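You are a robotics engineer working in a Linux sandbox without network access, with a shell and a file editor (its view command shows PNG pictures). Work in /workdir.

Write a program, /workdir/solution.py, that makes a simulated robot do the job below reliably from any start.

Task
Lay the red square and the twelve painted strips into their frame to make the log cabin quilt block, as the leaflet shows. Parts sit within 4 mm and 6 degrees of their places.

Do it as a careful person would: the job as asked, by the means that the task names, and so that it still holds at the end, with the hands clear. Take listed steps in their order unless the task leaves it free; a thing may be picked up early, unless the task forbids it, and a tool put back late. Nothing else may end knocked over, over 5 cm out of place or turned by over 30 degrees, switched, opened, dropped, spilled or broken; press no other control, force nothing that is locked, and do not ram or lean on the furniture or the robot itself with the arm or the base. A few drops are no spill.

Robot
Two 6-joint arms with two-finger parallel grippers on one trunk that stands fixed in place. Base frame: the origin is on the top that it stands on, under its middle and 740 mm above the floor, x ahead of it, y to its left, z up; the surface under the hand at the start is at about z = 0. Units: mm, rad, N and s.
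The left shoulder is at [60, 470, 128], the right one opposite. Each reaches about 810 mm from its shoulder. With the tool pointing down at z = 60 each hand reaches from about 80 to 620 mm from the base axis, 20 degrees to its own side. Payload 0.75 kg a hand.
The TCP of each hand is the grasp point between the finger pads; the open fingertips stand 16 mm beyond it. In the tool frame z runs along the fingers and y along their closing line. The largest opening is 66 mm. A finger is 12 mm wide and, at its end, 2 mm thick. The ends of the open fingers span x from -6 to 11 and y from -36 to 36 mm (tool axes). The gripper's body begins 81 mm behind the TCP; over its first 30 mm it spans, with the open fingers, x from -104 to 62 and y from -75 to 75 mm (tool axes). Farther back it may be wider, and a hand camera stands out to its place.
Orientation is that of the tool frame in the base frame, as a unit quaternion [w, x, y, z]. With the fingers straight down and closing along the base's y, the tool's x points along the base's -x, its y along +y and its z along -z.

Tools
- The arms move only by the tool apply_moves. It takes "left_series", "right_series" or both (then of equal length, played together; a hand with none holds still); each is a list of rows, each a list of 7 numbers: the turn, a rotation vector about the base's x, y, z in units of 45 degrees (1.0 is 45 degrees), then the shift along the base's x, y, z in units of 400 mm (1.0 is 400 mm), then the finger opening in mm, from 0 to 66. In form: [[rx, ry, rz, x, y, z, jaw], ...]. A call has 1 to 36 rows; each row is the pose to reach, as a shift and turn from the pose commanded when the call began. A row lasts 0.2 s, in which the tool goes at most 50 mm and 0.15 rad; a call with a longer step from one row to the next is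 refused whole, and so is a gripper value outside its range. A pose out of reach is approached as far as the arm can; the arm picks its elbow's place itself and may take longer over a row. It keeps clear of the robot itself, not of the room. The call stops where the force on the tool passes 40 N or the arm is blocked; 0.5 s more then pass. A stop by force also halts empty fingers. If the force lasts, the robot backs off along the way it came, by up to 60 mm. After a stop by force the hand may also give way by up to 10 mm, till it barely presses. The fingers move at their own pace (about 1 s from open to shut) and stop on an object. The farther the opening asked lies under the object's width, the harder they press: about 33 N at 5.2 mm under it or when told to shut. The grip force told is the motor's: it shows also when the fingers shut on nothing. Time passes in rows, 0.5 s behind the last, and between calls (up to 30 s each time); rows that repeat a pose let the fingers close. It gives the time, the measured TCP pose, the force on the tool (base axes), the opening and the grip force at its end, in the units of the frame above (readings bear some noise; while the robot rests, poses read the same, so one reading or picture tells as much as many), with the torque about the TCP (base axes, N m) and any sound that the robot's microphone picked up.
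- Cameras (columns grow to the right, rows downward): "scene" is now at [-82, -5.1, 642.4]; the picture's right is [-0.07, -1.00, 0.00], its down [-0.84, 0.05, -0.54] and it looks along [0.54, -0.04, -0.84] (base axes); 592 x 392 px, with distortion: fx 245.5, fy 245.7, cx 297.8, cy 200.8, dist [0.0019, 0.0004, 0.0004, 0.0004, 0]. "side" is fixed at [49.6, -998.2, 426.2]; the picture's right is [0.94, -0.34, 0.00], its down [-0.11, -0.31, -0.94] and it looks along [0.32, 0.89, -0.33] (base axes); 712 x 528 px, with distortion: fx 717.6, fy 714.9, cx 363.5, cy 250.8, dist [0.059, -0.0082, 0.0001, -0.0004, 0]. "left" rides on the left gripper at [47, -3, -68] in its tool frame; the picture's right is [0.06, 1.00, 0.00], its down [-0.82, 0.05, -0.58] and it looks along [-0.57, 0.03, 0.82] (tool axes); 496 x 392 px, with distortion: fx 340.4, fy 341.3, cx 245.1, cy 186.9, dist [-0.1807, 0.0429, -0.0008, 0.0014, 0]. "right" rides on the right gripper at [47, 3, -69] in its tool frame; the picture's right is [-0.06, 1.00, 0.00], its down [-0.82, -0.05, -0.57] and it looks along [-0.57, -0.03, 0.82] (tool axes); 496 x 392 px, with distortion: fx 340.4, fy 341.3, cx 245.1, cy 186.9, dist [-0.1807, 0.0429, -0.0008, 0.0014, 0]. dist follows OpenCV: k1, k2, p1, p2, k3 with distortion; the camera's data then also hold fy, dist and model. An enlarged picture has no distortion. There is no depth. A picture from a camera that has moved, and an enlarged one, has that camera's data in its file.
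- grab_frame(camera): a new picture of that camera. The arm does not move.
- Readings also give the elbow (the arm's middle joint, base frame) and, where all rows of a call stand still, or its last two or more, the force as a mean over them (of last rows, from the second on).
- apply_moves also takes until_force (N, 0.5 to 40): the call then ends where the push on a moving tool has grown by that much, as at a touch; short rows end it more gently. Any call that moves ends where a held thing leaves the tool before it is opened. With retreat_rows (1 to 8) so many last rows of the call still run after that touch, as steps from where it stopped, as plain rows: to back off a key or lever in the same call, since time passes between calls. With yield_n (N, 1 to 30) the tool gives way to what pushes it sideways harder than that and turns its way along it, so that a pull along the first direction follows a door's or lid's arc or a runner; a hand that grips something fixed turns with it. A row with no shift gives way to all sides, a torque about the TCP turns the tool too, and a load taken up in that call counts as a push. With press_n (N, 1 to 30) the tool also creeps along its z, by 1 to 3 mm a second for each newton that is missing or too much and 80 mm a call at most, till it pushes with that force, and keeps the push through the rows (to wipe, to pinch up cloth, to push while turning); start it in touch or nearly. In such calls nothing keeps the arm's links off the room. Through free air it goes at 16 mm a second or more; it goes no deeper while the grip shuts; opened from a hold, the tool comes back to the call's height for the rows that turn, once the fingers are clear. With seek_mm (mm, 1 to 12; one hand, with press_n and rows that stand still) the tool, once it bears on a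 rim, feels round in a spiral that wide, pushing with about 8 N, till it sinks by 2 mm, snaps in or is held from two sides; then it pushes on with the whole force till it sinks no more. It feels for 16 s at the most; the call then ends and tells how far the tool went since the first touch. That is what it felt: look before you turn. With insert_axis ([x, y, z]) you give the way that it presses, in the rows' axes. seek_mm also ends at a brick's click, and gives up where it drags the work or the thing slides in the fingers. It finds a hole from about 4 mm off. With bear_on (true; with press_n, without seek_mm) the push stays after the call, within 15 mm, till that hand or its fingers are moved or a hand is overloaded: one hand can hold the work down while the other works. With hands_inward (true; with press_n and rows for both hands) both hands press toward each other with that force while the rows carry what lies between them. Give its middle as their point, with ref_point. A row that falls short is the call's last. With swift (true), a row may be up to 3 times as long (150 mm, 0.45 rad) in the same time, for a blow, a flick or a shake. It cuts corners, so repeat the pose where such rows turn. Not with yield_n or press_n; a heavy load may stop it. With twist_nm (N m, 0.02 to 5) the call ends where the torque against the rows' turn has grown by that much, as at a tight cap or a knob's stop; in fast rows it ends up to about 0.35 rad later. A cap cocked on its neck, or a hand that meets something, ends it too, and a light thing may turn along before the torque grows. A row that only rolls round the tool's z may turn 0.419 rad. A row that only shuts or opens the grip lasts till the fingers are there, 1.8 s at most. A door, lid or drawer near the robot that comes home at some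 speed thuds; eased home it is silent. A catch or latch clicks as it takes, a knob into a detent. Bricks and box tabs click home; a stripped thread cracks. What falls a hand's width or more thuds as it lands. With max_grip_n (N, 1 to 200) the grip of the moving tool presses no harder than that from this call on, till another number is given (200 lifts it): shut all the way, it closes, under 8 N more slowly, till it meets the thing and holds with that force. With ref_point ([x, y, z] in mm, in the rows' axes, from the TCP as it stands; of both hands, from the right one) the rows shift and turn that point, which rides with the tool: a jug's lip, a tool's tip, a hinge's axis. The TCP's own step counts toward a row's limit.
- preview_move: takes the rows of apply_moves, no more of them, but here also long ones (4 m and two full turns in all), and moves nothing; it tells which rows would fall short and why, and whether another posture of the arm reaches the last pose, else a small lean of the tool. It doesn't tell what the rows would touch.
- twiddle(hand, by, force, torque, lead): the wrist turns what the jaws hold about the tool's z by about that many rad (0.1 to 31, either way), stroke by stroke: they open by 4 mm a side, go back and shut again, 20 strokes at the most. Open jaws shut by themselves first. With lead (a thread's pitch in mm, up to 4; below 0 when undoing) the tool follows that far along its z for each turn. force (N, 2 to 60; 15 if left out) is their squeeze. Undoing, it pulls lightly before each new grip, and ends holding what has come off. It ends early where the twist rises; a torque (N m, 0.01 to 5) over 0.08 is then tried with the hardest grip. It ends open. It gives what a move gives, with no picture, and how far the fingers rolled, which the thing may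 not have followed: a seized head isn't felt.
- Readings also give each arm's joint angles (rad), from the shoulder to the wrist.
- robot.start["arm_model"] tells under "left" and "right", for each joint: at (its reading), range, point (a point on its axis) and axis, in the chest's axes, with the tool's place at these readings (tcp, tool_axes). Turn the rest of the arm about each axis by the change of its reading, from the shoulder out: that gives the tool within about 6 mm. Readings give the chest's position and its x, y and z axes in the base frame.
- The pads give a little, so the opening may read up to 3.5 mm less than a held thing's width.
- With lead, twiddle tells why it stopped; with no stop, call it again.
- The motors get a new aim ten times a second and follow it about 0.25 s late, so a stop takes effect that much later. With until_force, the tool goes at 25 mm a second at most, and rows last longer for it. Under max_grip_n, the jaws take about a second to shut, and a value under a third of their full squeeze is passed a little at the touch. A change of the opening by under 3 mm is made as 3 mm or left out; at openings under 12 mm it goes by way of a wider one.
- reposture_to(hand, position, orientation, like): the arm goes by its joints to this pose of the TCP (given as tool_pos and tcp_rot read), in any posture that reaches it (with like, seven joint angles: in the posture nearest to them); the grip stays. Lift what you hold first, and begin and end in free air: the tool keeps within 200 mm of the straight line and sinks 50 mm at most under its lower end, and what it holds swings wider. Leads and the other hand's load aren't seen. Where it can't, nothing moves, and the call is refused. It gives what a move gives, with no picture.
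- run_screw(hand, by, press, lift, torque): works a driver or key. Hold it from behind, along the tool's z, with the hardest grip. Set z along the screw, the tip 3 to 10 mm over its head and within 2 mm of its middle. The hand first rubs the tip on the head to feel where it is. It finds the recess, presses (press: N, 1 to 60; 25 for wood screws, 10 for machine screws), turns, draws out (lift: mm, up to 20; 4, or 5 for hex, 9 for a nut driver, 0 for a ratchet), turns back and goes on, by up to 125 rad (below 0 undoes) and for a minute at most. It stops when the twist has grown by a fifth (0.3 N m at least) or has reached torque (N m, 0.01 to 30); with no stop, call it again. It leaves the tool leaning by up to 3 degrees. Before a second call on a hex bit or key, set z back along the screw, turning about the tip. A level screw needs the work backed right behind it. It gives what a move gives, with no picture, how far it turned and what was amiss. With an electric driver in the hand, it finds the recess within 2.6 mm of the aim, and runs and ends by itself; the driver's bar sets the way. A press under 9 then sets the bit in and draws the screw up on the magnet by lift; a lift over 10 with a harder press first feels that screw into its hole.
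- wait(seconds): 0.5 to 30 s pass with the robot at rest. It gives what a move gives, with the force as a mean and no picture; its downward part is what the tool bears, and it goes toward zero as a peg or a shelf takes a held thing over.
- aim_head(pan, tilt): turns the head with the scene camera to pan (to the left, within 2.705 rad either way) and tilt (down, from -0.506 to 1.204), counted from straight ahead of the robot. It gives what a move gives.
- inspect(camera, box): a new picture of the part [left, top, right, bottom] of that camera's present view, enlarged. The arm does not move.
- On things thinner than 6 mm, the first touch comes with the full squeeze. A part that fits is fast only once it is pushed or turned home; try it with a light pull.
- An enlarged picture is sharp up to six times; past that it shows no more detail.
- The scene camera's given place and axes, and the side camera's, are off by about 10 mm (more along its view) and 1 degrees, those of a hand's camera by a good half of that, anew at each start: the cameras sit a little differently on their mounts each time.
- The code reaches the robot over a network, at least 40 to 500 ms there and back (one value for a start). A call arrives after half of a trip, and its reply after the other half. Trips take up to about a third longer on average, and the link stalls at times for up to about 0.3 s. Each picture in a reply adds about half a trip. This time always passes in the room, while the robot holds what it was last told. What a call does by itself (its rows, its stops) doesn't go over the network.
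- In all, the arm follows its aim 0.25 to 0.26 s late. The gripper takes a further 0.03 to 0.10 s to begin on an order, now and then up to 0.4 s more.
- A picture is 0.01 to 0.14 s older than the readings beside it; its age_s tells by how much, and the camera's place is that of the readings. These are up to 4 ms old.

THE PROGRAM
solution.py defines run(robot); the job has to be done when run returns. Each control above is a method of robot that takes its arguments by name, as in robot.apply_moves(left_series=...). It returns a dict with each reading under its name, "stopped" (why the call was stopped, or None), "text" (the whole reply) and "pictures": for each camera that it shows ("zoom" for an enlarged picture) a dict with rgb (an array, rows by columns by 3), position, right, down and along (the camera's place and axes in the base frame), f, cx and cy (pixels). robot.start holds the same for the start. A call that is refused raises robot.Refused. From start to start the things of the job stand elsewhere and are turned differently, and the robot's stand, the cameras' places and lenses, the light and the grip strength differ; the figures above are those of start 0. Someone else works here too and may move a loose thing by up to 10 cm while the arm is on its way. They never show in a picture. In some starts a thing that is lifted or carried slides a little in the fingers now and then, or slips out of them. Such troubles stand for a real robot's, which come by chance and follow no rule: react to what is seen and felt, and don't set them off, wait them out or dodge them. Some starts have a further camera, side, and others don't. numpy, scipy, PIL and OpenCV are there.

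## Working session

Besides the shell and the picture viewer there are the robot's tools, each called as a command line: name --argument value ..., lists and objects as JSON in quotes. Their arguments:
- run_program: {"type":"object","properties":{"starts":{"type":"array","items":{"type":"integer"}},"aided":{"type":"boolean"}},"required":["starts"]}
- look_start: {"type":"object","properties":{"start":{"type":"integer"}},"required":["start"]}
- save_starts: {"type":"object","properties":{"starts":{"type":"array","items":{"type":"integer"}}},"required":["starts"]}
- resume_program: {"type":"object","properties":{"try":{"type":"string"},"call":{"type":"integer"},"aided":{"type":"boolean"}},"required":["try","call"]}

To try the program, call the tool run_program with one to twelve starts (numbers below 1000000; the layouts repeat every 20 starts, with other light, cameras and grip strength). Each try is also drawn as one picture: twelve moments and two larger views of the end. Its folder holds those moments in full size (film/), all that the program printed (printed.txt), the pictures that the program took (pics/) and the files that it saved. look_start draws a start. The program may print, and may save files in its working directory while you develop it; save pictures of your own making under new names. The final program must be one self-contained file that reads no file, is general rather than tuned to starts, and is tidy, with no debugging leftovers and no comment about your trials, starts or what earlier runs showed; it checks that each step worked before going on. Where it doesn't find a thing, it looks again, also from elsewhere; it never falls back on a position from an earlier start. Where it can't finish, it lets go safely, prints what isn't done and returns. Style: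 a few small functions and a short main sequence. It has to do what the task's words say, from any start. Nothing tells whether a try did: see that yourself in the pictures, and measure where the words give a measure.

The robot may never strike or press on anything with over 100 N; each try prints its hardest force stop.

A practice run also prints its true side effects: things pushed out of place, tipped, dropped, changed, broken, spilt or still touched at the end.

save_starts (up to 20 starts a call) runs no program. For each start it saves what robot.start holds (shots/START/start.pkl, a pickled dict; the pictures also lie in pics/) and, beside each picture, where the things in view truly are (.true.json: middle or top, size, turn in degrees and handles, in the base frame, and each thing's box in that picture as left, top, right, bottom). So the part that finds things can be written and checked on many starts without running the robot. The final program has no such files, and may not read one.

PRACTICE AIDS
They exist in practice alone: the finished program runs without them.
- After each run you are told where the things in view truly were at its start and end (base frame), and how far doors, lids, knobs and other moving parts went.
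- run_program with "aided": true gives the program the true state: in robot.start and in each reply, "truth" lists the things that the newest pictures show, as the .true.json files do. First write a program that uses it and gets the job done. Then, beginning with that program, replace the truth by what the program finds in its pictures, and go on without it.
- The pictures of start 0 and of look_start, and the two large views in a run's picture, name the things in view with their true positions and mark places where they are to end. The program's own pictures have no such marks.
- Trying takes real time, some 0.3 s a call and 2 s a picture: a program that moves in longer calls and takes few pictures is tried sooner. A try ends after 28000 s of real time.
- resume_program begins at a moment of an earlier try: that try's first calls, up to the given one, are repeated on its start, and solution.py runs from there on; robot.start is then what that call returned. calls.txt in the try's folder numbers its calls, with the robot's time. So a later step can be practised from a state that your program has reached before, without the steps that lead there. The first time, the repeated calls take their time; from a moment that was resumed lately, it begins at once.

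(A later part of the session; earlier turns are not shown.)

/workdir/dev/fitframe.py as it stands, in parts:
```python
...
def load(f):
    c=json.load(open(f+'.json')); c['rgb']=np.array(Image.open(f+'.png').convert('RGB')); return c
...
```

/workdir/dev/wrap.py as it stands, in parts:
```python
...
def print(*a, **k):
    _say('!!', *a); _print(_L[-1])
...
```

```bash
cd /workdir; sed -n 760,1120p src/main.py; cat dev/wrap.py
```

```text
    def find_frame(self, views):
        """Finds the frame; the first time, its known size also sets the scene camera right."""
        frame, first = self.frame, self.fix is None
        T = next(search(views, frame, []), None)
        if T is None:
            raise Setback('the frame is not in sight')
        view, frame.T, frame.slack = best_view(views, T), at_height(T, FLOOR), slack(30, 5)
        given = view.T
        fit(view, [frame], (10, 6, 4, 2.5, 2.5), camera=first * np.diag(slack(8, .6, 8, .6) ** 2))
        if frame.match < .45:
            raise Setback('the frame is not clear')
        if first:
            self.fix, view.T = view.T @ inv(given), given
            for view in views:
                view.T = self.fix @ view.T
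        frame.slack = slack(.5, .2)

    def find(self, piece, views):
        """Looks for a piece all over these pictures. Returns how sure that is; one that is not seen gets no pose."""
        best, others = (0, None), self.things(piece)
        for piece.T in search(views, piece, others):
            best = max(best, (pin_down(best_view(views, piece.T), piece, others, 10), piece.T), key=lambda found: found[0])
            if best[0] > 1.08:
                break
        piece.T, piece.slack = best[1], slack(3, 3)
        return best[0]

    def find_pieces(self, views):
        """Finds the pieces that are not laid; those of one colour are tried in both orders."""
        loose = [piece for piece in self.pieces if not piece.laid]
        for piece in loose:
            piece.T = None
        for colour in {piece.colour for piece in loose}:
            results = []
            for order in permutations(piece for piece in loose if piece.colour == colour):
                for piece in order:
                    piece.T = None
                results.append((sum(self.find(piece, views) for piece in order), [(piece, piece.T) for piece in order]))
            for piece, piece.T in max(results, key=lambda result: result[0])[1]:
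                piece.laid = self.in_place(piece, 12, 30)

    def survey(self):
        views = [self.zoom((350, y), 250) for y in (280, -50, -380)]
        self.find_frame(views)
        self.check_block()
        self.find_pieces(views)

    def check_block(self):
        """Measures the frame and the pieces in it; those that are far from their places no longer count as laid."""
        view, block = self.zoom(self.frame.T[:2, 3], 135), [piece for piece in self.pieces if piece.laid]
        self.frame.slack = slack(3, 1)
        for piece in block:
            piece.T, piece.slack = self.frame.T @ piece.place, slack(3, 2)
        fit(view, [self.frame] + block, (20, 12, 6, 4, 2.5, 2.5))
        self.frame.slack = slack(.5, .2)
        if self.frame.match < .6:
            raise Setback('the frame has moved')
        for piece in reversed(block):
            if piece.match < .7 and not pin_down(view, piece, self.things(piece), 20):
                self.find(piece, [view])
            piece.laid, piece.slack = self.in_place(piece, 12, 30), slack(.7, .5)

    def misfit(self, piece):
        """The shift and the turn that part a piece from its place."""
        steps = [between(np.eye(4), inv(self.frame.T @ piece.place) @ piece.T @ turn) for turn in piece.turns()]
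        return min(steps, key=lambda step: np.linalg.norm(step[3:]))

    def in_place(self, piece, mm, degrees):
        return piece.T is not None and (np.linalg.norm(self.misfit(piece).reshape(2, 3), axis=1) < (mm, degrees * DEG)).all()

    def bulge(self):
        """How far the block stands out beyond its outline at the worst, and that spot of the outline, with y outward."""
        block, worst = [piece for piece in self.pieces if piece.laid], (0, None)
        for k, piece in product(range(4), block):
            side = spin(k * np.pi / 2)
            edge = max(p.corners(inv(side) @ p.place)[:, 1].max() for p in block)
            x, y, z = piece.corners(inv(self.frame.T @ side) @ piece.T).T
            out = np.maximum(y - edge + (y > edge - 3) * (z < THICK - 1) * z / 2, 0)
            if out.max() > worst[0]:
                along = .3 * x.mean() + .7 * np.average(x, weights=out)
                worst = out.max(), self.frame.T @ side @ pose((along, edge, RIM + 2.5))
        return worst


class Job:
    """The steps of the work."""

    def __init__(self, robot):
        self.scene, self.arms = Scene(robot), [Arm(robot, 'right'), Arm(robot, 'left')]
        self.frame, self.lost, self.nudges = self.scene.frame, True, 0

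    def use(self, arm=None):
        for other in self.arms:
            if other is not arm:
                other.park()

    def look(self, arm):
        """Takes a picture with the hand camera and measures the held piece, the arm and what lies round."""
        view = arm.view()
        if arm.held:
            arm.measure_hold(view)
        arm.sight(view, self.scene.things(arm.held))
        return view

    def look_at_block(self, arm):
        view = self.look(arm)
        block = [t for t in self.scene.things(arm.held) if (t is self.frame or t.laid) and view.shows(t)]
        if sum(t.seen for t in block) < .35 * sum(t.sought for t in block):
            raise Setback('the frame has moved')

    def watch(self, arm, target, turn=0):
        """Looks at a point of the table from well above."""
        way = target[:2] - arm.points[0, :2]
        spot = arm.points[0, :2] + unit(way) * np.clip(np.linalg.norm(way) - 60, 200, 490)
        self.use(arm)
        arm.rise()
        arm.jaw = 66
        arm.move(pose((*spot, 160), (0, 0, np.arctan2(way[1], way[0]) + turn)) @ pose(turn=(0, np.pi, 0)))
        if arm.mount is None:
            arm.meet_camera(self.frame)
        return self.look(arm)

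    def calibrate(self, arm):
        for target, turn in ((self.frame.T[:3, 3], 0), (np.array([400, 280 * arm.side - 50]), 1.5), (self.frame.T[:3, 3], -1)):
            self.watch(arm, target, turn * arm.side)

    def seek(self, piece):
        """Looks for a missing piece again with the scene camera, then with the hand cameras."""
        self.use()
        self.scene.survey()
        for arm, (x, y) in product(self.arms, ((450, 400), (450, 220), (400, 0), (150, 150))):
            if piece.T is None:
                self.scene.find(piece, [self.watch(arm, np.array([x, y * arm.side]))])
        if piece.T is None:
            raise Setback(f'the {piece.name} is not in sight')

    def crowding(self, piece, tool):
        """How badly the open fingers at this pose would meet the ground or other things."""
        half = piece.stance()[1][1] / 2
        X = apply(tool, np.array(list(product((-7, 0, 7), (-half - 12, -half - 6, half + 6, half + 12), (0, -8)))))
        inside = any(thing.contains(X) for thing in self.scene.things(piece))
        return 6 * inside + 2 * max(0, piece.corners()[:, 2].min() + 1 - X[:, 2].min())

    def plan(self, arm, piece, source, targets):
        """The cheapest way for this arm to carry the piece from source to a target: cost and the grip to take."""
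        best = np.inf, None
        for (cost, grip, held), turn in product(grips(piece), piece.turns()):
            if cost < best[0] and (cost := cost + arm.strain(source @ turn @ grip)) < best[0]:
                cost += min(arm.strain(T @ turn @ held) for T in targets)
                if cost < best[0] and (cost := cost + (source is piece.T and self.crowding(piece, source @ turn @ grip))) < best[0]:
                    best = cost, turn @ grip
        return best

    def places(self, piece):
        return [self.frame.T @ piece.place @ turn for turn in piece.turns()]

    def asides(self, arm, piece):
        """Free poses on the bare table: between the arms, or for a piece on edge so far tipped that it falls flat."""
        if piece.flat():
            spots = [pose((135, y, TABLE + THICK / 2), (0, 0, np.pi / 2)) for y in (0, 70, -70, 140, -140)]
        else:
            axes, size = piece.stance()
            way = np.sign(piece.T[:3, 2] @ (piece.T - self.frame.T)[:3, 3]) * arm.side
            height = TABLE + size[1:] @ (np.sin(50 * DEG), np.cos(50 * DEG)) / 2
            spots = [pose((80, y * arm.side, height), (arm.side * 50 * DEG, 0, 0)) @ spin((way < 0) * np.pi) @ axes.T
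                     for y in (215, 255)]
        spot = min(spots, key=lambda T: any(t.contains(piece.bulk(T, 20)) for t in self.scene.things(piece)))
        return [spot @ turn for turn in piece.turns()] if piece.flat() else [spot]

    def pick(self, arm, piece, grip):
        """Takes the piece, with a look from above and one from near."""
        self.use(arm)
        width = piece.stance()[1][1]
        for arm.jaw, near in ((66, False), (width + 14, True)):
            tool = piece.T @ grip
            arm.move(tool @ pose((0, 0, -DEPTH - 9)) if near else arm.overhead(piece, tool))
            view = self.look(arm)
            if not (near and piece.match > .8 or pin_down(view, piece, self.scene.things(piece), 25)):
                self.scene.find(piece, [self.watch(arm, tool[:3, 3])])
                return False
            if np.linalg.norm(between(tool, piece.T @ grip) * (1, 1, 1, 60, 60, 60)) > (8 if near else 25):
                return False
            piece.slack = piece.slack / 4
        arm.move(piece.T @ grip, 1.5)
        arm.set_jaw(0)
        if not -4 < arm.width - width < 2:
            raise Setback(f'the fingers missed the {piece.name}')
        arm.held, arm.hold, piece.laid = piece, squared(inv(arm.where()) @ piece.T), False
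        arm.rise()
        return True

    def release(self, arm, play):
        piece = arm.held
        piece.T, piece.slack, arm.held = arm.where() @ arm.hold, slack(4, 3), None
        arm.set_jaw(min(66, arm.width + 1.5 + 2 * play))
        arm.move(arm.where() @ pose((0, 0, -20)))
        arm.rise()

    def put_aside(self, arm, targets):
        tool = min((T @ inv(arm.hold) for T in targets), key=arm.strain)
        arm.move(at_height(tool, CRUISE))
        arm.move(pose((0, 0, 12)) @ tool)
        arm.move(pose((0, 0, 1)) @ tool, 2.5)
        self.release(arm, 4)

    def lay(self, arm):
        """Lowers the held piece beside its place, slides it up to the block and lets it drop in."""
        piece = arm.held
        turn = min(piece.turns(), key=lambda turn: arm.strain(self.frame.T @ piece.place @ turn @ inv(arm.hold)))
        squeeze, along = {PINK: 1, PURPLE: 2}.get(piece.colour, 0), self.lengthwise(piece)

        def tool(out, up):
            return self.frame.T @ piece.place @ pose((along, out, up)) @ turn @ inv(arm.hold)

        def height():
            tips = apply(tool(0, 0), np.array([(-4.5, 0, 0), (4.5, 0, 0)]))
            return max(FLOOR + THICK + 2.1 - tips[:, 2].min(), (RIM + 2.5) * (squeeze > 0))

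        if arm.strain(tool(0, 0)) == np.inf:
            raise Setback(f'the {piece.name} has turned in the hand')
        gap = 6 * (piece.colour != RED)
        arm.move(at_height(tool(gap, 0), CRUISE))
        self.look_at_block(arm)
        arm.move(tool(gap, 20))
        self.look_at_block(arm)
        if piece.colour == RED:
            error = arm.move(tool(0, 2), 1)
        else:
            if arm.move(tool(gap, height()), 1.6)[2] < -3:
                raise Setback(f'the {piece.name} came down on something')
            self.look(arm)
            error = arm.move(tool(-squeeze, height()), 1.1)
        if error[2] < -3:
            raise Setback(f'the {piece.name} rides on something')
        self.release(arm, 1.5)
        piece.laid, self.nudges = True, 0

    def lengthwise(self, piece):
        """A strip that ends at one wall keeps a little away from it."""
        middle = (piece.place[:3, 3] @ piece.place[:3, 0])
        return -.7 * np.sign(round(middle)) if abs(middle) + piece.size[0] / 2 > 87 else 0

    def bring(self, piece):
        """One carry: into the frame where an arm can do that with ease, else to where the other arm can."""
        plans = []
        for arm in self.arms:
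            asides = self.asides(arm, piece)
            cost, grip = self.plan(arm, piece, piece.T, asides)
            if piece.flat():
                cost += 4 + min(self.plan(other, piece, asides[0], self.places(piece))[0] for other in self.arms)
                plans.append((*self.plan(arm, piece, piece.T, self.places(piece)), arm, None))
            plans.append((cost, grip, arm, asides))
        _, grip, arm, asides = min(plans, key=lambda plan: plan[0])
        if grip is None:
            raise Setback(f'the {piece.name} is out of reach')
        if not self.pick(arm, piece, grip):
            arm.rise()
        elif asides:
            self.put_aside(arm, asides)
        else:
            self.lay(arm)
            self.use()
            self.scene.check_block()

    def nudge(self, bulge, spot):
        """Pushes what stands out back to the block's outline with one fingertip; the other passes above the block."""
        options = []
        for arm, flip, lean in product(self.arms, (0, np.pi), np.array([0, 10, -10, 20, -20, 30, -30]) * DEG):
            tool = pose((0, 0, 4.5 * abs(np.sin(lean))), (-10 * DEG, 0, 0)) @ pose((0, -33, 0), (0, 0, flip))
            tool = tool @ pose(turn=(0, np.pi + lean, 0))
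            options.append((arm.strain(spot @ tool) + 10 * lean ** 2, arm, tool))
        cost, arm, tool = min(options, key=lambda option: option[0])
        self.nudges += 1
        if cost == np.inf:
            return
        self.use(arm)
        arm.jaw, start = 66, spot @ pose((0, bulge + 5, 0)) @ tool
        for above in (at_height(start, CRUISE), pose((0, 0, 15)) @ start):
            arm.move(above)
            self.look_at_block(arm)
        arm.move(start, 1.6)
        arm.move(spot @ tool, 1.2)
        arm.move(spot @ pose((0, 5, 3)) @ tool)
        self.use()
        self.scene.check_block()

    def let_go(self):
        """Puts down what the hands hold and takes them out of the way."""
        for arm in self.arms:
            if arm.held and arm.width > 10:
                arm.rise()
                self.put_aside(arm, self.asides(arm, arm.held))
            elif arm.jaw == 0:
                arm.held = None
                arm.set_jaw(min(66, arm.width + 5))
        self.use()

    def step(self):
        """Does the next thing that is needed. Returns whether all is done."""
        if self.lost:
            self.let_go()
            self.scene.survey()
            self.lost = False
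        for arm in self.arms:
            if arm.mount is None:
                self.calibrate(arm)
        bulge, spot = self.scene.bulge()
        piece = next((piece for piece in self.scene.pieces if not piece.laid), None)
        if bulge > 2.4 and self.nudges < 5:
            self.nudge(bulge, spot)
        elif piece is None:
            return True
        elif piece.T is None:
            self.seek(piece)
        else:
            self.bring(piece)
        return False


def run(robot):
    job = Job(robot)
    for _ in range(80):
        try:
            if job.step():
                break
        except (Setback, robot.Refused) as setback:
            print(setback)
            job.lost = True
    for _ in range(3):
        with suppress(Setback, robot.Refused):
            job.let_go()
    undone = [piece.name for piece in job.scene.pieces if not job.scene.in_place(piece, 4, 6)]
    print('Not in place: ' + ', '.join(undone) if undone else 'The block is laid.')


# ---- development wrapper
import pickle as _pk, time as _time, traceback as _tb
np.set_printoptions(precision=1, suppress=True, linewidth=200)
_D = np.array([1, 1, 1, DEG, DEG, DEG])
class _Rec:
    def __init__(s, robot):
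        s.robot, s.start, s.Refused, s.log, s.n, s.truth = robot, robot.start, robot.Refused, [], 0, {}
        s.t = 0
    def __getattr__(s, name):
        def call(**kw):
            r = getattr(s.robot, name)(**kw)
            s.n += 1
            s.t = r.get('t', s.t)
            for t in r.get('truth') or []: s.truth[t['name'].replace('center', 'red').replace('quilt block ', '')] = t
            c = {k: v for k, v in r.items() if k != 'pictures'}
            c['pictures'] = {k: {a: b for a, b in p.items() if a != 'rgb'} for k, p in (r.get('pictures') or {}).items()}
            s.log.append((name, kw, c))
            return r
        return call
_R = [None]
_L = []
def _say(*a): _L.append(' '.join((f'[{_R[0].n}] ' + ' '.join(map(str, a))).split()).replace('[ ', '['))
_print = print
def print(*a, **k):
    _say('!!', *a); _print(_L[-1])
def _hook(cls, name, after):
    old = getattr(cls, name)
    def new(self, *a, **k):
        n0 = _R[0].n
        out = old(self, *a, **k)
        after(self, out, _R[0].n - n0, *a, **k)
        return out
    setattr(cls, name, new)
def _sh(n): return ''.join(w[:1] if w in ('short', 'long') else w[:3] for w in n.split()[:2]) if 'strip' in n else n[:5]
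def _show(t): return f'{_sh(t.name)} ' + ('None' if t.T is None else f'{t.T[:3,3]} {heading(t.T)/DEG:.1f} tilt {np.arccos(min(1,abs(t.T[2,2])))/DEG:.0f} m{t.match:.2f}')
def _survey(job, out, n, *a, **k):
    for t in [job.frame] + [p for p in job.pieces if not p.laid]:
        tr = _R[0].truth.get(t.name)
        _say('  survey', _show(t), '' if tr is None or t.T is None else f'err {t.T[:3,3]-tr["centre"]}')
_hook(Scene, 'survey', _survey)
_old_sight = Arm.sight
def _sight(arm, view, things, *a, **k):
    arm.fix = np.zeros(6); T0 = arm.where()
    ok = _old_sight(arm, view, things, *a, **k)
    _say('  sight', arm.hand, ok, 'at', arm.where()[:3, 3], 'innov', between(T0, arm.where()) / _D, 'fix', arm.fix / _D,
         ' '.join(f'{_sh(t.name)}:{t.seen}/{t.match:.2f}' for t in things if view.shows(t)))
    if arm.held:
        g = inv(arm.hold)
        _say('    hold', g[:3, 3], 'rot', cv2.Rodrigues(arm.hold[:3, :3] @ (np.diag([-1, 1, -1.]) if arm.hold[1, 1] > 0 else np.diag([1, -1, -1.])))[0].ravel() / DEG, f'w {arm.width}')
    return ok
Arm.sight = _sight
_hook(Arm, 'move', lambda arm, out, n, T, within=None, tries=0, **k: within and _say('    move', arm.hand, T[:3, 3], 'n', n, 'err', between(T, arm.where()) / _D, f'F{arm.borne:.0f}'))
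_hook(Arm, 'set_jaw', lambda arm, out, n, o: _say('    jaw', o, arm.width))
def _pick(job, out, n, arm, piece, grip, *a):
    _say('PICKED' if out else 'REPLAN', arm.hand, _show(piece), 'grip', grip[:3, 3], f'lean {np.arcsin(grip[0,2])/DEG:.0f} roll {np.arcsin(grip[1,2])/DEG:.0f}', 'hold', out and inv(arm.hold)[:3, 3])
_hook(Job, 'pick', _pick)
def _true(sc, p):
    t, f = _R[0].truth.get(p.name), _R[0].truth.get('frame')
    if not t: return ''
    F = pose((*f['centre'][:2], 24), (0, 0, ((f['yaw'] + 45) % 90 - 45) * DEG))
    e = apply(inv(F @ p.place), np.array(t['centre'], float))
    return f"={e[0]:.0f},{e[1]:.0f}" + (f",z{e[2]:.0f}" if abs(e[2]) > 1 else '') + (f"t{t['tilt']}" if t['tilt'] > 1 else '')
def _blk(sc, out, n, *a, **k):
    def one(p):
        e = sc.misfit(p) / _D
        return f"{_sh(p.name)[:4].strip()}({e[0]:.1f},{e[1]:.1f},{e[5]:.0f}d" + (f",z{e[2]:.0f},r{e[3]:.0f},p{e[4]:.0f}" if abs(e[2:5]).max() > .5 else '') + f" m{p.match*100:.0f}){_true(sc, p)}"
    _say('BLOCK', _show(sc.frame), ' '.join(one(p) for p in sc.pieces if p.laid))
_hook(Scene, 'check_block', _blk)
_old_nudge = Job.nudge
def _nudge(job, b, spot):
    print('NUDGE', f'{b:.1f}', (inv(job.frame.T) @ spot)[:2, 3], (inv(job.frame.T) @ spot)[:2, 1].round())
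    _old_nudge(job, b, spot)
Job.nudge = _nudge
_run = run
def run(robot):
    _R[0] = rec = _Rec(robot)
    t0 = _time.process_time()
    try:
        _run(rec)
    except Exception:
        _print(_tb.format_exc()[-900:]); _say(_tb.format_exc())
    _say('cpu', _time.process_time() - t0)
    open('log.txt', 'w').write('\n'.join(_L) + '\n')
    if getattr(robot, 'replay', False) is not True:
        _pk.dump(dict(start=robot.start, log=rec.log), open('rec.pkl', 'wb'))
```

```bash
cd /workdir; ls runs | tail -30; cat dev/lg.sh; cat dev/tr.py; ls dev
```

```text
013_start207
013_start208
013_start209
013_start211
013_start217
014_start300
014_start303
014_start304
014_start308
014_start309
014_start310
014_start312
014_start313
014_start314
014_start316
014_start318
014_start319
015_start303
016_start401
016_start402
016_start403
016_start405
016_start406
016_start407
016_start410
016_start411
016_start415
016_start417
016_start421
016_start426
#!/bin/sh
# lg.sh RUN from to [width]
grep -v survey runs/$1/log.txt | awk -F'[][]' -v a=$2 -v b=$3 '$2>=a && $2<=b' | cut -c1-${4:-220}
# tr.py RUN name a b : truth of a piece and the tool pose by call
import sys,pickle,numpy as np
d=pickle.load(open(f'/workdir/runs/{sys.argv[1]}/rec.pkl','rb')); a,b=map(int,sys.argv[3:5]); names=sys.argv[2].split(',')
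for i,(n,k,c) in enumerate(d['log'],1):
    if a<=i<=b:
        h='left' if 'left_series' in k or k.get('hand')=='left' or k.get('camera')=='left' else 'right'
        ts=[t for t in c.get('truth') or [] if any(x in t['name'] for x in names)]
        print(i,n[:5],h[0],len(k.get(h+'_series',[])),c.get(h+'_tool_pos'),'F',np.round(c.get(h+'_wrist_force',[0])).astype(int),'w',c.get(h+'_width'),*[f"{[int(x) for x in t['centre']]} y{t['yaw']:.0f} t{t['tilt']}" for t in ts],c.get('stopped') or '')
a1.py
a2.py
a3.py
arm1.py
build.sh
c1.py
c2.py
c3.py
c4.py
c5.py
col1.py
d1.py
d2.py
dbg.py
dump.py
e1.py
e2.py
e3.py
e4.py
ed.py
fitframe.py
h0.py
h1.py
h2.py
h3.py
h4.py
h5.py
h6.py
h7.py
j0.py
j1.py
j2.py
j3.py
lg.sh
lib0.py
main_009.py
main_012.py
main_013.py
main_016.py
p1.py
replay.py
res_005_start0.pkl
res_005_start13.pkl
s1.py
s2.py
sheet.py
sol009.py
t1.py
t2.py
t3.py
t4.py
t5.py
t6.py
t7.py
t8.py
t9.py
t_line.py
tr.py
v1.py
v2.py
vis0.py
wrap.py
```

```bash
cd /workdir; sh dev/lg.sh 016_start411 190 215 200; python - <<'E'
import pickle,numpy as np
np.set_printoptions(precision=3,suppress=True,linewidth=200)
d=pickle.load(open('runs/016_start411/rec.pkl','rb'))
for i,(n,k,c) in enumerate(d['log'],1):
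    if 198<=i<=209:
        print(i,n,c.get('right_tool_pos'),c.get('right_joint angles'),c.get('right_wrist_force'),c.get('stopped'))
        if 'right_series' in k and i>=204:
            r=np.array(k['right_series']); print(np.c_[r[:,:3]*45,r[:,3:6]*400,r[:,6]])
            print(c['text'][:600])
E
```

```text
[190] move right [398.9 -125.1 40.2] n 2 err [-1.1 -0.2 0.4 -0.3 0.3 0.3] F-0
[195] BLOCK frame [434.2 -117.7 24. ] -6.1 tilt 0 m1.00 red(0.6,-1.2,0d m95)=0,-1 scre(-0.2,0.6,0d m100)=-0,0 lcre(0.6,0.2,0d m100)=1,0 stea(0.5,1.0,-1d m100)=2,0 ltea(0.5,1.0,-1d m97)=1,0
[197] sight right True at [374.7 23.4 74.8] innov [0. 0.1 0.3 0. 0. 0. ] fix [0. 0.1 0.3 0. 0. 0. ] frame:42/1.00 syel:93/0.99 sblu:98/1.00 spin:156/0.95
[199] sight right True at [395.6 43.4 35.2] innov [0.1 -0.1 0.2 -0.1 0. -0. ] fix [0. -0.1 0.2 -0.1 0. -0. ] frame:0/0.00 syel:62/0.98 sblu:43/1.00 spin:153/0.94
[203] move right [396.4 46.3 22.2] n 4 err [-0.2 1.1 0.9 0.3 -0.3 0.3] F0
[204] jaw 0 20.5
[205] !! the right arm stopped: it fell short
[206] !! the right arm stopped: it fell short
[213] move right [135. -13.5 14.9] n 4 err [-0.2 0.8 4.5 0.7 -0.3 0.4] F3
[214] jaw 30.0 30.8
198 apply_moves [391.2, 37.8, 49.9] [1.011, 0.988, 0.0, 0.569, -0.056, 1.471, 0.23] [-9.3, -13.7, -0.6] None
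199 grab_frame None None None None
200 apply_moves [391.5, 40.0, 35.1] [1.011, 1.009, 0.0, 0.574, -0.051, 1.443, 0.23] [-1.8, -2.7, 1.8] None
201 apply_moves [391.6, 39.7, 33.9] [1.011, 1.014, 0.0, 0.569, -0.047, 1.449, 0.23] [-8.7, -11.9, -1.5] None
202 apply_moves [393.8, 43.5, 41.1] [1.012, 1.012, 0.0, 0.552, -0.054, 1.445, 0.23] [9.9, 16.6, -0.1] None
203 apply_moves [391.8, 41.6, 37.7] [1.012, 0.998, 0.0, 0.588, -0.054, 1.429, 0.23] [10.7, 15.7, 0.1] None
204 apply_moves [391.5, 40.8, 41.4] [1.014, 1.004, 0.0, 0.567, -0.054, 1.452, 0.23] [-3.9, -7.4, 0.4] None
[[0. 0. 0. 0. 0. 0. 0.]
 [0. 0. 0. 0. 0. 0. 0.]]
t: 391.8
left_tool_pos: [278.8, 470.1, 216.3]
left_tcp_rot: [-0.007, -0.001, 1.0, 0.003]
left_wrist_force: [-0.4, -0.2, 0.4]
left_mean force: [-0.19, -0.02, 0.07]
left_ft_torque: [0.01, -0.01, -0.01]
left_width: 30.8
left_gripper_force: 0.0
left_joint angles: [0.003, -0.454, 0.0, 2.051, -0.003, 1.56, 0.005]
left_elbow: [-18.1, 470.0, 423.9]
right_tool_pos: [391.5, 40.8, 41.4]
right_tcp_rot: [0.065, -0.382, 0.922, 0.013]
right_wrist_force: [-3.9, -7.4, 0.4]
right_mean force: [-1.02, -2.65, -0.31]
right_ft_torque: [0.04, 0.02, 0.01]
right_width: 20.5
right_gripper_force: 23.9
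right_joint angles:
205 apply_moves [372.9, 13.8, 35.6] [1.016, 1.148, 0.0, 0.297, -0.054, 1.794, 0.216] [1.0, 1.4, 12.0] None
[[ -1.856   1.01    0.682  -1.428  -2.398 -11.309   0.   ]
 [ -4.081   2.4     0.601  -4.397  -7.293 -15.259   0.   ]
 [ -7.168   4.349   0.498  -8.871 -14.488 -21.092   0.   ]
 [-10.36    6.398   0.41  -14.142 -22.731 -27.758   0.   ]
 [-12.98    8.111   0.357 -19.2   -30.48  -33.95    0.   ]
 [-14.651   9.218   0.335 -22.872 -36.044 -38.34    0.   ]
 [-15.222   9.599   0.33  -24.213 -38.07  -39.926   0.   ]
 [-15.222   9.599   0.33  -24.213 -38.07  -39.926   0.   ]]
t: 394.0
left_tool_pos: [278.8, 470.1, 216.3]
left_tcp_rot: [-0.007, -0.001, 1.0, 0.003]
left_wrist_force: [0.3, 0.7, 0.0]
left_ft_torque: [-0.07, -0.01, 0.01]
left_width: 30.8
left_gripper_force: 0.1
left_joint angles: [0.003, -0.454, 0.0, 2.051, -0.003, 1.56, 0.005]
left_elbow: [-18.1, 470.0, 423.9]
right_tool_pos: [372.9, 13.8, 35.6]
right_tcp_rot: [-0.024, -0.383, 0.922, -0.051]
right_wrist_force: [1.0, 1.4, 12.0]
right_ft_torque: [0.44, -0.14, -0.12]
right_width: 20.9
right_gripper_force: 24.1
right_joint angles: [1.016, 1.148, 0.0, 0.297, -0.054, 1.794, 0.216]
right_elbow: [217.0, -216.9
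206 apply_moves [358.2, -6.0, 53.1] [1.018, 1.068, 0.0, 0.408, -0.054, 1.861, 0.215] [1.8, 2.8, -3.7] None
[[  0.234  -0.118   0.23    0.039   0.121   4.785   0.   ]
 [  0.144  -0.039   0.201  -0.966  -1.361  12.007   0.   ]
 [  0.096   0.028   0.165  -2.464  -3.553  22.671   0.   ]
 [  0.142   0.045   0.132  -4.205  -6.087  34.655   0.   ]
 [  0.261   0.017   0.109  -5.856  -8.484  45.391   0.   ]
 [  0.377  -0.022   0.097  -7.046 -10.21   52.684   0.   ]
 [  0.424  -0.038   0.094  -7.479 -10.839  55.246   0.   ]
 [  0.424  -0.038   0.094  -7.479 -10.839  55.246   0.   ]]
t: 396.2
left_tool_pos: [278.8, 470.1, 216.3]
left_tcp_rot: [-0.007, -0.001, 1.0, 0.003]
left_wrist_force: [-0.3, 0.8, -0.1]
left_ft_torque: [0.0, 0.03, -0.06]
left_width: 30.8
left_gripper_force: 0.1
left_joint angles: [0.003, -0.454, 0.0, 2.051, -0.003, 1.56, 0.005]
left_elbow: [-18.1, 470.0, 423.9]
right_tool_pos: [358.2, -6.0, 53.1]
right_tcp_rot: [-0.064, -0.385, 0.918, -0.078]
right_wrist_force: [1.8, 2.8, -3.7]
right_ft_torque: [0.08, -0.03, -0.1]
right_width: 20.5
right_gripper_force: 24.4
right_joint angles: [1.018, 1.068, 0.0, 0.408, -0.054, 1.861, 0.215]
right_elbow: [212.9, -222.1,
207 apply_moves [353.5, -12.4, 106.6] [1.018, 0.997, 0.0, 0.363, -0.051, 1.953, 0.213] [0.4, 2.5, -2.7] None
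[[ 0.885 -0.542 -0.026  0.333  0.59  12.355  0.   ]
 [ 0.85  -0.511 -0.077 -0.82  -1.177 20.276  0.   ]
 [ 0.833 -0.486 -0.147 -2.425 -3.631 31.085  0.   ]
 [ 0.853 -0.482 -0.215 -4.065 -6.133 41.878  0.   ]
 [ 0.891 -0.494 -0.264 -5.287 -7.996 49.766  0.   ]
 [ 0.91  -0.501 -0.282 -5.739 -8.685 52.649  0.   ]
 [ 0.91  -0.501 -0.282 -5.739 -8.685 52.649  0.   ]]
t: 398.2
left_tool_pos: [278.8, 470.1, 216.3]
left_tcp_rot: [-0.007, -0.001, 1.0, 0.003]
left_wrist_force: [0.4, -0.4, 1.0]
left_ft_torque: [0.03, 0.0, 0.0]
left_width: 30.8
left_gripper_force: 0.1
left_joint angles: [0.003, -0.454, 0.0, 2.051, -0.003, 1.56, 0.005]
left_elbow: [-18.1, 470.0, 423.9]
right_tool_pos: [353.5, -12.4, 106.6]
right_tcp_rot: [-0.055, -0.383, 0.92, -0.069]
right_wrist_force: [0.4, 2.5, -2.7]
right_ft_torque: [0.03, -0.06, -0.11]
right_width: 20.5
right_gripper_force: 24.2
right_joint angles: [1.018, 0.997, 0.0, 0.363, -0.051, 1.953, 0.213]
right_elbow: [209.0, -227.8, 
208 apply_moves [133.9, -19.2, 98.8] [1.393, 0.304, 0.0, 1.607, 0.037, 1.094, -0.202] [1.3, 8.4, -0.4] None
[[   0.622    0.149    1.336   -6.233    2.88     4.046    0.   ]
 [   0.47     0.591    3.304  -14.93     3.785    3.543    0.   ]
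 [   0.631    1.054    6.467  -29.303    4.61     2.479    0.   ]
 [   1.451    1.288   10.644  -48.831    4.783    0.717    0.   ]
 [   2.976    1.214   15.575  -72.378    4.198   -1.666    0.   ]
 [   5.029    0.888   20.949  -98.417    3.053   -4.457    0.   ]
 [   7.386    0.393   26.428 -125.299    1.581   -7.413    0.   ]
 [   9.836   -0.195   31.684 -151.384   -0.023  -10.306    0.   ]
 [  12.177   -0.8     36.417 -175.124   -1.592  -12.932    0.   ]
 [  14.226   -1.356   40.368 -195.142   -2.984  -15.124    0.   ]
 [  15.822   -1.802   43.336 -210.296   -4.074  -16.763    0.   ]
 [  16.835   -2.09    45.175 -219.737   -4.769  -17.772    0.   ]
 [  17.182   -2.189   45.797 -222.943   -5.007  -18.112    0.   ]
 [  17.182   -2.189   45.797 -222.943   -5.007  -18.112    0.   ]]
t: 401.7
left_tool_pos: [278.8, 470.1, 216.3]
left_tcp_rot: [-0.007, -0.001, 1.0, 0.003]
left_wrist_force: [-0.1, 0.0, 0.9]
left_ft_torque: [-0.01, -0.01, -0.01]
left_width: 30.8
left_gripper_force: 0.0
left_joint angles: [0.003, -0.454, 0.0, 2.051, -0.003, 1.56, 0.005]
left_elbow: [-18.1, 470.0, 423.9]
right_tool_pos: [133.9, -19.2, 98.8]
right_tcp_rot: [-0.047, 0.709, -0.702, -0.053]
right_wrist_force: [1.3, 8.4, -0.4]
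right_ft_torque: [-0.11, -0.02, -0.06]
right_width: 20.5
right_gripper_force: 23.7
right_joint angles: [1.393, 0.304, 0.0, 1.607, 0.037, 1.094, -0.202]
right_elbow: [86.0, -32
209 apply_moves [132.1, -17.3, 47.4] [1.401, 0.374, 0.0, 1.684, 0.033, 0.944, -0.201] [-0.4, 0.6, 2.1] None
[[ -0.438   0.515  -0.067  -0.583  -0.409  -4.776   0.   ]
 [ -0.595   0.436  -0.1    -0.593  -0.338 -12.903   0.   ]
 [ -0.807   0.319  -0.14   -0.611  -0.253 -24.65    0.   ]
 [ -1.024   0.189  -0.174  -0.637  -0.181 -37.691   0.   ]
 [ -1.201   0.071  -0.194  -0.665  -0.138 -49.442   0.   ]
 [ -1.314  -0.011  -0.203  -0.687  -0.119 -57.574   0.   ]
 [ -1.352  -0.04   -0.205  -0.696  -0.114 -60.476   0.   ]
 [ -1.352  -0.04   -0.205  -0.696  -0.114 -60.476   0.   ]]
t: 403.9
left_tool_pos: [278.8, 470.1, 216.3]
left_tcp_rot: [-0.007, -0.001, 1.0, 0.003]
left_wrist_force: [0.4, 0.6, 0.1]
left_ft_torque: [0.02, 0.02, -0.02]
left_width: 30.8
left_gripper_force: 0.1
left_joint angles: [0.003, -0.454, 0.0, 2.051, -0.003, 1.56, 0.005]
left_elbow: [-18.1, 470.0, 423.9]
right_tool_pos: [132.1, -17.3, 47.4]
right_tcp_rot: [-0.051, 0.71, -0.7, -0.052]
right_wrist_force: [-0.4, 0.6, 2.1]
right_ft_torque: [-0.05, -0.01, 0.04]
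right_width: 20.5
right_gripper_force: 24.3
right_joint angles: [1.401, 0.374, 0.0, 1.684, 0.033, 0.944, -0.201]
right_elbow: [88.0, -306.9, 38
```

```bash
cd /workdir; grep -n "lpur" runs/016_start415/log.txt | head -40 | cut -c1-330; python - <<'E'
import pickle,numpy as np
d=pickle.load(open('runs/016_start415/rec.pkl','rb'))
m=d['start']['arm_model']['right']
for k in m: print(k,m[k])
E
```

```text
15:[10] survey lpur [414.5 -413.8 20.4] -0.5 tilt 0 m0.99 err [9.5 11.2 -0.6]
17:[15] sight right True at [341.6 -350.4 164.3] innov [-3.5 0.6 1.9 -0.2 -0. -0.1] fix [-0.1 -0. 0.1 -0. 0. -0. ] ltea:100/0.92 lblu:41/0.98 lpin:84/1.00 lpur:148/1.00
19:[23] sight left True at [342.3 73. 161.6] innov [12.6 11.3 0.9 3.7 -2.7 0.3] fix [0.1 0.1 -0.3 0. -0. -0. ] frame:319/0.99 syel:1/0.33 lyel:105/0.93 sblu:81/1.00 lblu:57/0.81 lpin:112/0.64 lpur:74/0.99
21:[28] sight left True at [330.5 62.6 158.5] innov [0.5 0.4 -0.8 0.2 -0.2 -0.1] fix [0.1 0.1 -0.2 0.1 -0.1 -0. ] frame:196/0.94 red s:10/0.23 scre:40/0.87 stea:82/0.96 ltea:0/0.00 lyel:0/0.00 lblu:0/0.00 lpin:9/0.26 lpur:72/0.99
80:[128] sight right True at [212.9 -323.8 75.5] innov [-0.2 -0. 0.6 -0.1 0.1 -0.1] fix [-0.1 -0.1 0.2 -0. 0.1 -0. ] frame:18/0.90 scre:0/0.00 lcre:0/0.00 stea:75/0.96 ltea:8/0.35 lyel:55/1.00 lblu:62/1.00 lpin:120/1.00 lpur:150/1.00
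81:[130] sight right True at [244.5 -323. 38.8] innov [-0. -0.4 0.5 -0. -0. -0. ] fix [-0. -0.2 0.3 -0. -0. -0. ] frame:0/0.00 stea:57/0.86 ltea:0/0.00 lyel:0/0.00 lblu:23/1.00 lpin:82/0.96 lpur:18/1.00
95:[152] sight right True at [424.5 -563. 74.7] innov [-0.2 -0.3 0.5 -0.2 0. 0.1] fix [-0.1 -0.1 -0. -0.1 0.1 0.1] frame:95/0.90 red s:0/0.00 scre:0/0.00 lcre:0/0.00 stea:0/0.00 ltea:53/0.60 syel:18/0.69 lyel:119/0.98 sblu:0/0.00 lblu:119/0.83 spin:0/0.00 lpin:57/0.88 lpur:115/1.00
96:[154] sight right True at [446.2 -532.5 36.1] innov [-0.3 -0.3 0.7 -0.3 -0. 0. ] fix [-0.2 -0.1 0.2 -0.1 0. 0. ] frame:0/0.00 red s:0/0.00 scre:0/0.00 lcre:0/0.00 stea:0/0.00 ltea:57/0.92 syel:0/0.00 lyel:52/0.96 sblu:0/0.00 lblu:83/1.00 spin:0/0.00 lpin:14/0.88 lpur:55/1.00
174:[291] sight right True at [440.9 -368.1 74.9] innov [0.1 -0. 0.6 -0.1 -0. 0. ] fix [0.1 -0. 0.5 -0. -0. 0. ] lblu:118/0.97 lpin:94/0.98 lpur:104/1.00
175:[293] sight right True at [498.9 -370.1 36.5] innov [-0.2 -0.2 0.5 -0.1 -0. 0. ] fix [-0.1 -0.1 0.4 -0.1 0. 0. ] lblu:43/0.91 lpin:36/0.95 lpur:35/1.00
223:[375] sight right True at [353.1 -297.8 74.8] innov [0. -0. 0.3 -0. -0. -0. ] fix [0. -0. 0.3 -0. -0. -0. ] frame:0/0.00 spin:117/1.00 lpin:138/1.00 lpur:89/1.00
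224:[377] sight right True at [428.1 -310. 36.4] innov [-0.4 -0.1 0.2 -0. 0.1 -0. ] fix [-0.3 -0.1 0.2 -0. 0.1 -0. ] lpin:85/1.00 lpur:4/1.00
253:[422] sight right True at [340.5 -415.4 75.1] innov [0. -0.1 0.2 -0. 0. -0. ] fix [-0. -0.1 0.1 -0. 0. -0. ] lpur:119/0.78
254:[424] sight right True at [415.4 -416.5 29.7] innov [0. 0.2 -0.2 0. 0. 0. ] fix [0. 0.2 -0.1 0. -0. 0. ] lpur:85/0.93
257:[427] PICKED right lpur [416.2 -416.5 13.8] -0.5 tilt 5 m0.93 grip [0. 0. 1.5] lean 0 roll 0 hold [0.4 -0. 1.7]
268:[443] sight right True at [336.1 -139.1 73.3] innov [0.3 -0.6 -0.7 -0.1 -0.1 0.3] fix [0. -0.5 -0.5 -0.1 -0.1 0.2] frame:78/0.79 red s:18/0.95 scre:0/0.00 lcre:0/0.00 stea:17/0.77 ltea:50/0.88 syel:0/0.00 sblu:31/0.97 lblu:93/0.99 spin:29/0.97 spur:27/0.77 lpur:131/0.87
269:[445] sight right True at [353. -65.6 49.9] innov [-0.5 -1.5 -1.4 -0.3 -0.1 0.2] fix [-0.4 -1.3 -1.2 -0.3 -0.1 0.2] frame:35/0.71 red s:8/0.89 scre:11/1.00 stea:0/0.00 ltea:29/0.85 syel:0/0.00 sblu:14/1.00 lblu:64/0.97 spur:36/1.00 lpur:74/0.83
276:[456] survey lpur [334.5 -61.8 42.1] 78.6 tilt 22 m0.00 err [1.5 10.2 6.1]
278:[458] sight right True at [369.6 -41.5 75. ] innov [-0.5 0.3 0.3 0.1 -0. 0.1] fix [-0.5 0.3 0.3 0.1 -0. 0.1] frame:50/1.00 red s:27/0.69 lcre:33/1.00 stea:55/0.95 ltea:35/0.97 lyel:39/1.00 sblu:57/0.85 lblu:13/0.23 lpin:17/1.00 spur:53/0.93 lpur:32/0.37
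279:[460] sight right True at [373.4 -43.2 54.2] innov [-0.6 -0. 0.3 0.1 -0. -0. ] fix [-0.5 -0. 0.3 0.1 -0. -0. ] frame:48/0.96 red s:29/0.69 lcre:26/1.00 stea:46/1.00 ltea:34/1.00 lyel:20/1.00 sblu:46/0.90 lblu:7/0.12 lpin:1/1.00 spur:49/0.91 lpur:33/0.38
284:[477] sight right True at [368.9 -142.4 73.8] innov [-0.1 0.5 -0.2 0.1 0. 0.1] fix [-0.1 0.5 -0.2 0.1 0. 0.1] frame:118/0.79 red s:39/0.64 scre:36/1.00 lcre:25/1.00 stea:55/0.92 ltea:76/1.00 syel:62/0.97 lyel:35/0.90 sblu:82/0.94 lblu:44/0.44 spin:83/0.75 lpin:24/0.92 spur:78/0.66 lpur:0/0.00
285:[479] sight right True at [368.4 -142. 56.1] innov [-0.2 0.1 -0.4 -0.1 0.1 -0.1] fix [-0.2 0.1 -0.4 -0.1 0.1 -0. ] frame:74/0.80 red s:41/0.75 scre:30/1.00 lcre:19/1.00 stea:58/0.97 ltea:76/1.00 syel:53/0.96 lyel:22/0.92 sblu:80/1.00 lblu:41/0.41 spin:74/0.76 lpin:2/0.50 spur:58/0.50 lpur:0/0.00
290:[491] sight right True at [421.3 -15.8 75.7] innov [-0.5 0.6 0.5 0.2 0. 0. ] fix [-0.5 0.6 0.5 0.2 0. 0. ] frame:50/0.88 red s:7/1.00 lcre:10/1.00 stea:56/0.93 ltea:21/0.95 lyel:28/1.00 sblu:64/0.78 lblu:4/0.10 lpin:37/0.97 spur:23/0.26 lpur:0/0.00
291:[493] sight right True at [421.2 -15.7 56. ] innov [-0.1 0.2 -0.1 0.1 -0. -0.1] fix [-0.1 0.2 -0.1 0.1 -0. -0.1] frame:41/0.91 red s:18/0.95 lcre:12/1.00 stea:53/0.87 ltea:21/0.88 lyel:24/0.96 sblu:60/0.76 lblu:3/0.08 lpin:20/1.00 spur:24/0.33 lpur:0/0.00
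295:[505] sight right True at [406.1 -98.3 73.6] innov [-0.8 -2.5 -0.2 -0.4 -0.2 0.3] fix [-0.4 -2. -0.2 -0.4 -0.1 0.2] frame:52/0.96 red s:33/0.92 scre:29/1.00 lcre:8/0.62 ltea:5/0.17 syel:17/0.50 lblu:1/0.02 spin:43/0.81 lpur:0/0.00
297:[508] sight right True at [404.8 -95.9 74.8] innov [-0.3 0.4 0.6 0. 0.1 -0. ] fix [-0.3 0.4 0.6 0. 0.1 -0. ] frame:68/0.94 red s:46/0.88 scre:46/1.00 lcre:35/1.00 stea:46/1.00 ltea:61/0.76 syel:26/0.67 lyel:30/0.79 sblu:29/0.28 lblu:6/0.05 spin:7/1.00 lpin:8/1.00 spur:21/0.43 lpur:0/0.00
298:[510] sight right True at [403. -69.4 50.9] innov [0.1 0.9 -0.5 0.1 0.1 0.2] fix [0. 0.9 -0.5 0.1 0.1 0.2] frame:46/0.88 red s:18/0.55 scre:20/1.00 lcre:42/0.98 stea:7/0.70 ltea:29/0.47 lyel:50/1.00 sblu:9/0.15 lblu:0/0.00 lpin:46/1.00 spur:14/0.70 lpur:0/0.00
300:[513] sight right True at [394.5 -116.7 77. ] innov [-0.7 0.1 0. 0. 0.2 0.1] fix [-0.6 0. 0. 0. 0.2 0.1] frame:86/0.89 red s:42/0.69 scre:46/1.00 lcre:60/1.00 stea:43/0.90 ltea:48/0.53 syel:41/0.61 lyel:73/0.90 sblu:27/0.22 lblu:2/0.02 spin:38/0.68 lpin:80/0.98 spur:5/0.16 lpur:0/0.00
301:[515] sight right True at [359.7 -134.1 148.5] innov [-0.1 0.4 -0. 0.1 -0. 0. ] fix [-0.1 0.4 -0. 0.1 -0. 0. ] frame:125/0.83 red s:28/0.46 scre:45/0.98 lcre:60/1.00 stea:44/0.92 ltea:27/0.33 syel:39/0.57 lyel:66/0.86 sblu:37/0.28 lblu:10/0.08 spin:62/0.77 lpin:80/0.98 spur:14/0.25 lpur:0/0.00
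303:[517] sight right True at [404.6 -100.2 76.3] innov [-0.9 0.1 -0.3 -0. 0.2 0.1] fix [-0.8 0.1 -0.2 -0. 0.2 0.1] frame:73/0.81 red s:36/0.80 scre:38/1.00 lcre:60/1.00 stea:39/0.83 ltea:38/0.51 syel:17/0.50 lyel:66/0.90 sblu:26/0.21 lblu:1/0.01 lpin:62/0.97 spur:14/0.33 lpur:0/0.00
304:[519] sight right True at [367.5 -117.6 158.6] innov [-0.1 0.3 0.2 0.1 0. 0. ] fix [-0.1 0.3 0.2 0.1 0. 0. ] frame:138/0.92 red s:33/0.54 scre:37/0.97 lcre:60/1.00 stea:41/0.91 ltea:67/0.88 syel:42/0.61 lyel:60/0.94 sblu:27/0.22 lblu:7/0.05 spin:71/0.84 lpin:85/0.93 spur:12/0.19 lpur:0/0.00
306:[521] sight right True at [404.7 -100.1 75.3] innov [-0.9 0.3 -0.1 -0. 0.2 0.1] fix [-0.8 0.3 -0.1 -0. 0.2 0.1] frame:71/0.78 red s:39/0.74 scre:38/1.00 lcre:60/1.00 stea:41/0.91 ltea:44/0.58 syel:18/0.50 lyel:70/0.90 sblu:27/0.22 lblu:1/0.01 lpin:60/0.98 spur:15/0.32 lpur:0/0.00
307:[523] sight right True at [369.2 -117.2 148.1] innov [-0.1 0.2 0.2 0. -0. 0.1] fix [-0.1 0.2 0.2 0. -0. 0.1] frame:148/0.93 red s:29/0.52 scre:37/0.97 lcre:59/1.00 stea:42/0.93 ltea:72/0.95 syel:45/0.66 lyel:59/0.95 sblu:33/0.27 lblu:6/0.05 spin:67/0.82 lpin:78/0.94 spur:13/0.22 lpur:0/0.00
309:[525] sight right True at [403.3 -100.4 80. ] innov [-0.7 0.5 -0.1 0. 0.1 0.1] fix [-0.6 0.5 -0.1 0. 0.1 0.1] frame:78/0.81 red s:35/0.76 scre:36/1.00 lcre:60/1.00 stea:38/0.90 ltea:40/0.52 syel:17/0.45 lyel:83/0.91 sblu:27/0.22 lblu:4/0.04 spin:2/1.00 lpin:72/0.99 spur:14/0.27 lpur:0/0.00
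310:[527] sight right True at [368.1 -119.1 161.5] innov [-0.2 0.4 0.3 0.1 -0. 0. ] fix [-0.1 0.4 0.3 0.1 -0. 0. ] frame:148/0.89 red s:27/0.55 scre:36/1.00 lcre:60/1.00 stea:44/0.94 ltea:72/0.94 syel:31/0.46 lyel:62/0.91 sblu:29/0.23 lblu:4/0.03 spin:71/0.85 lpin:85/0.92 spur:11/0.18 lpur:0/0.00
312:[529] sight right True at [407.5 -98.3 73.8] innov [-0.2 0.3 -0.1 0. -0. -0. ] fix [-0.2 0.3 -0.1 0. -0. -0. ] frame:67/0.93 red s:46/0.90 scre:46/1.00 lcre:36/1.00 stea:30/1.00 ltea:62/0.74 syel:25/0.58 lyel:33/0.80 sblu:30/0.28 lblu:3/0.03 spin:6/0.86 lpin:10/1.00 spur:20/0.37 lpur:0/0.00
313:[531] sight right True at [401.5 -70.5 50.3] innov [-0.2 0.5 -0.3 0.1 0. 0.1] fix [-0.2 0.4 -0.3 0.1 0. 0.1] frame:44/0.88 red s:15/0.48 scre:21/1.00 lcre:43/1.00 stea:5/0.71 ltea:30/0.48 lyel:46/1.00 sblu:9/0.15 lblu:0/0.00 lpin:38/1.00 spur:14/0.70 lpur:0/0.00
316:[534] sight right True at [501.1 -102.2 78.4] innov [-2.2 -2.4 -1.8 -0.9 0.4 0.5] fix [-2. -2.2 -1.7 -0.9 0.4 0.5] frame:57/0.70 red s:48/1.00 scre:46/1.00 lcre:60/1.00 stea:31/1.00 ltea:1/0.03 syel:25/0.58 lyel:68/0.97 sblu:19/0.29 lblu:0/0.00 lpin:89/1.00 spur:3/0.12 lpur:0/0.00
317:[536] sight right True at [501.8 -98.1 64.1] innov [-0.5 -1. 0.5 -0.3 0.1 0.2] fix [-0.5 -0.9 0.4 -0.3 0.1 0.2] frame:66/0.92 red s:46/1.00 scre:46/1.00 lcre:60/1.00 stea:28/0.93 ltea:1/0.05 syel:22/0.81 lyel:67/0.97 sblu:18/0.30 lblu:0/0.00 lpin:89/1.00 spur:3/0.15 lpur:0/0.00
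329:[554] survey lpur [365.6 -65.2 34.9] 84.5 tilt 90 m0.63 err [7.6 9.8 -0.1]
at [0.89902, 0.23859, 0.0, 1.26763, 0.00122, 1.65998, 0.89012]
range [[-3.05433, 3.05433], [-1.81514, 1.22173], [0.0, 0.0], [0.03491, 3.10669], [-3.05433, 3.05433], [-1.8326, 2.19911], [-3.05433, 3.05433]]
point [[60.0, -470.0, -48.0], [60.0, -470.0, 0.0], [60.0, -470.0, 0.0], [140.1, -369.2, 277.5], [264.4, -213.0, 290.4], [326.5, -134.9, 296.8], [324.8, -136.8, 192.1]]
axis [[0.0, 0.0, 1.0], [-0.7827, 0.6224, 0.0], [0.0, 0.0, 0.0], [-0.7827, 0.6224, 0.0], [0.6211, 0.7811, 0.0646], [-0.7827, 0.6223, 0.0012], [-0.0162, -0.0185, -0.9997]]
slides [False, False, False, False, False, False, False]
tcp [323.3, -138.6, 97.1]
tool_axes [[-0.9998, -0.008, 0.0155], [-0.0083, 0.9998, -0.0184], [-0.0154, -0.0185, -0.9997]]
```

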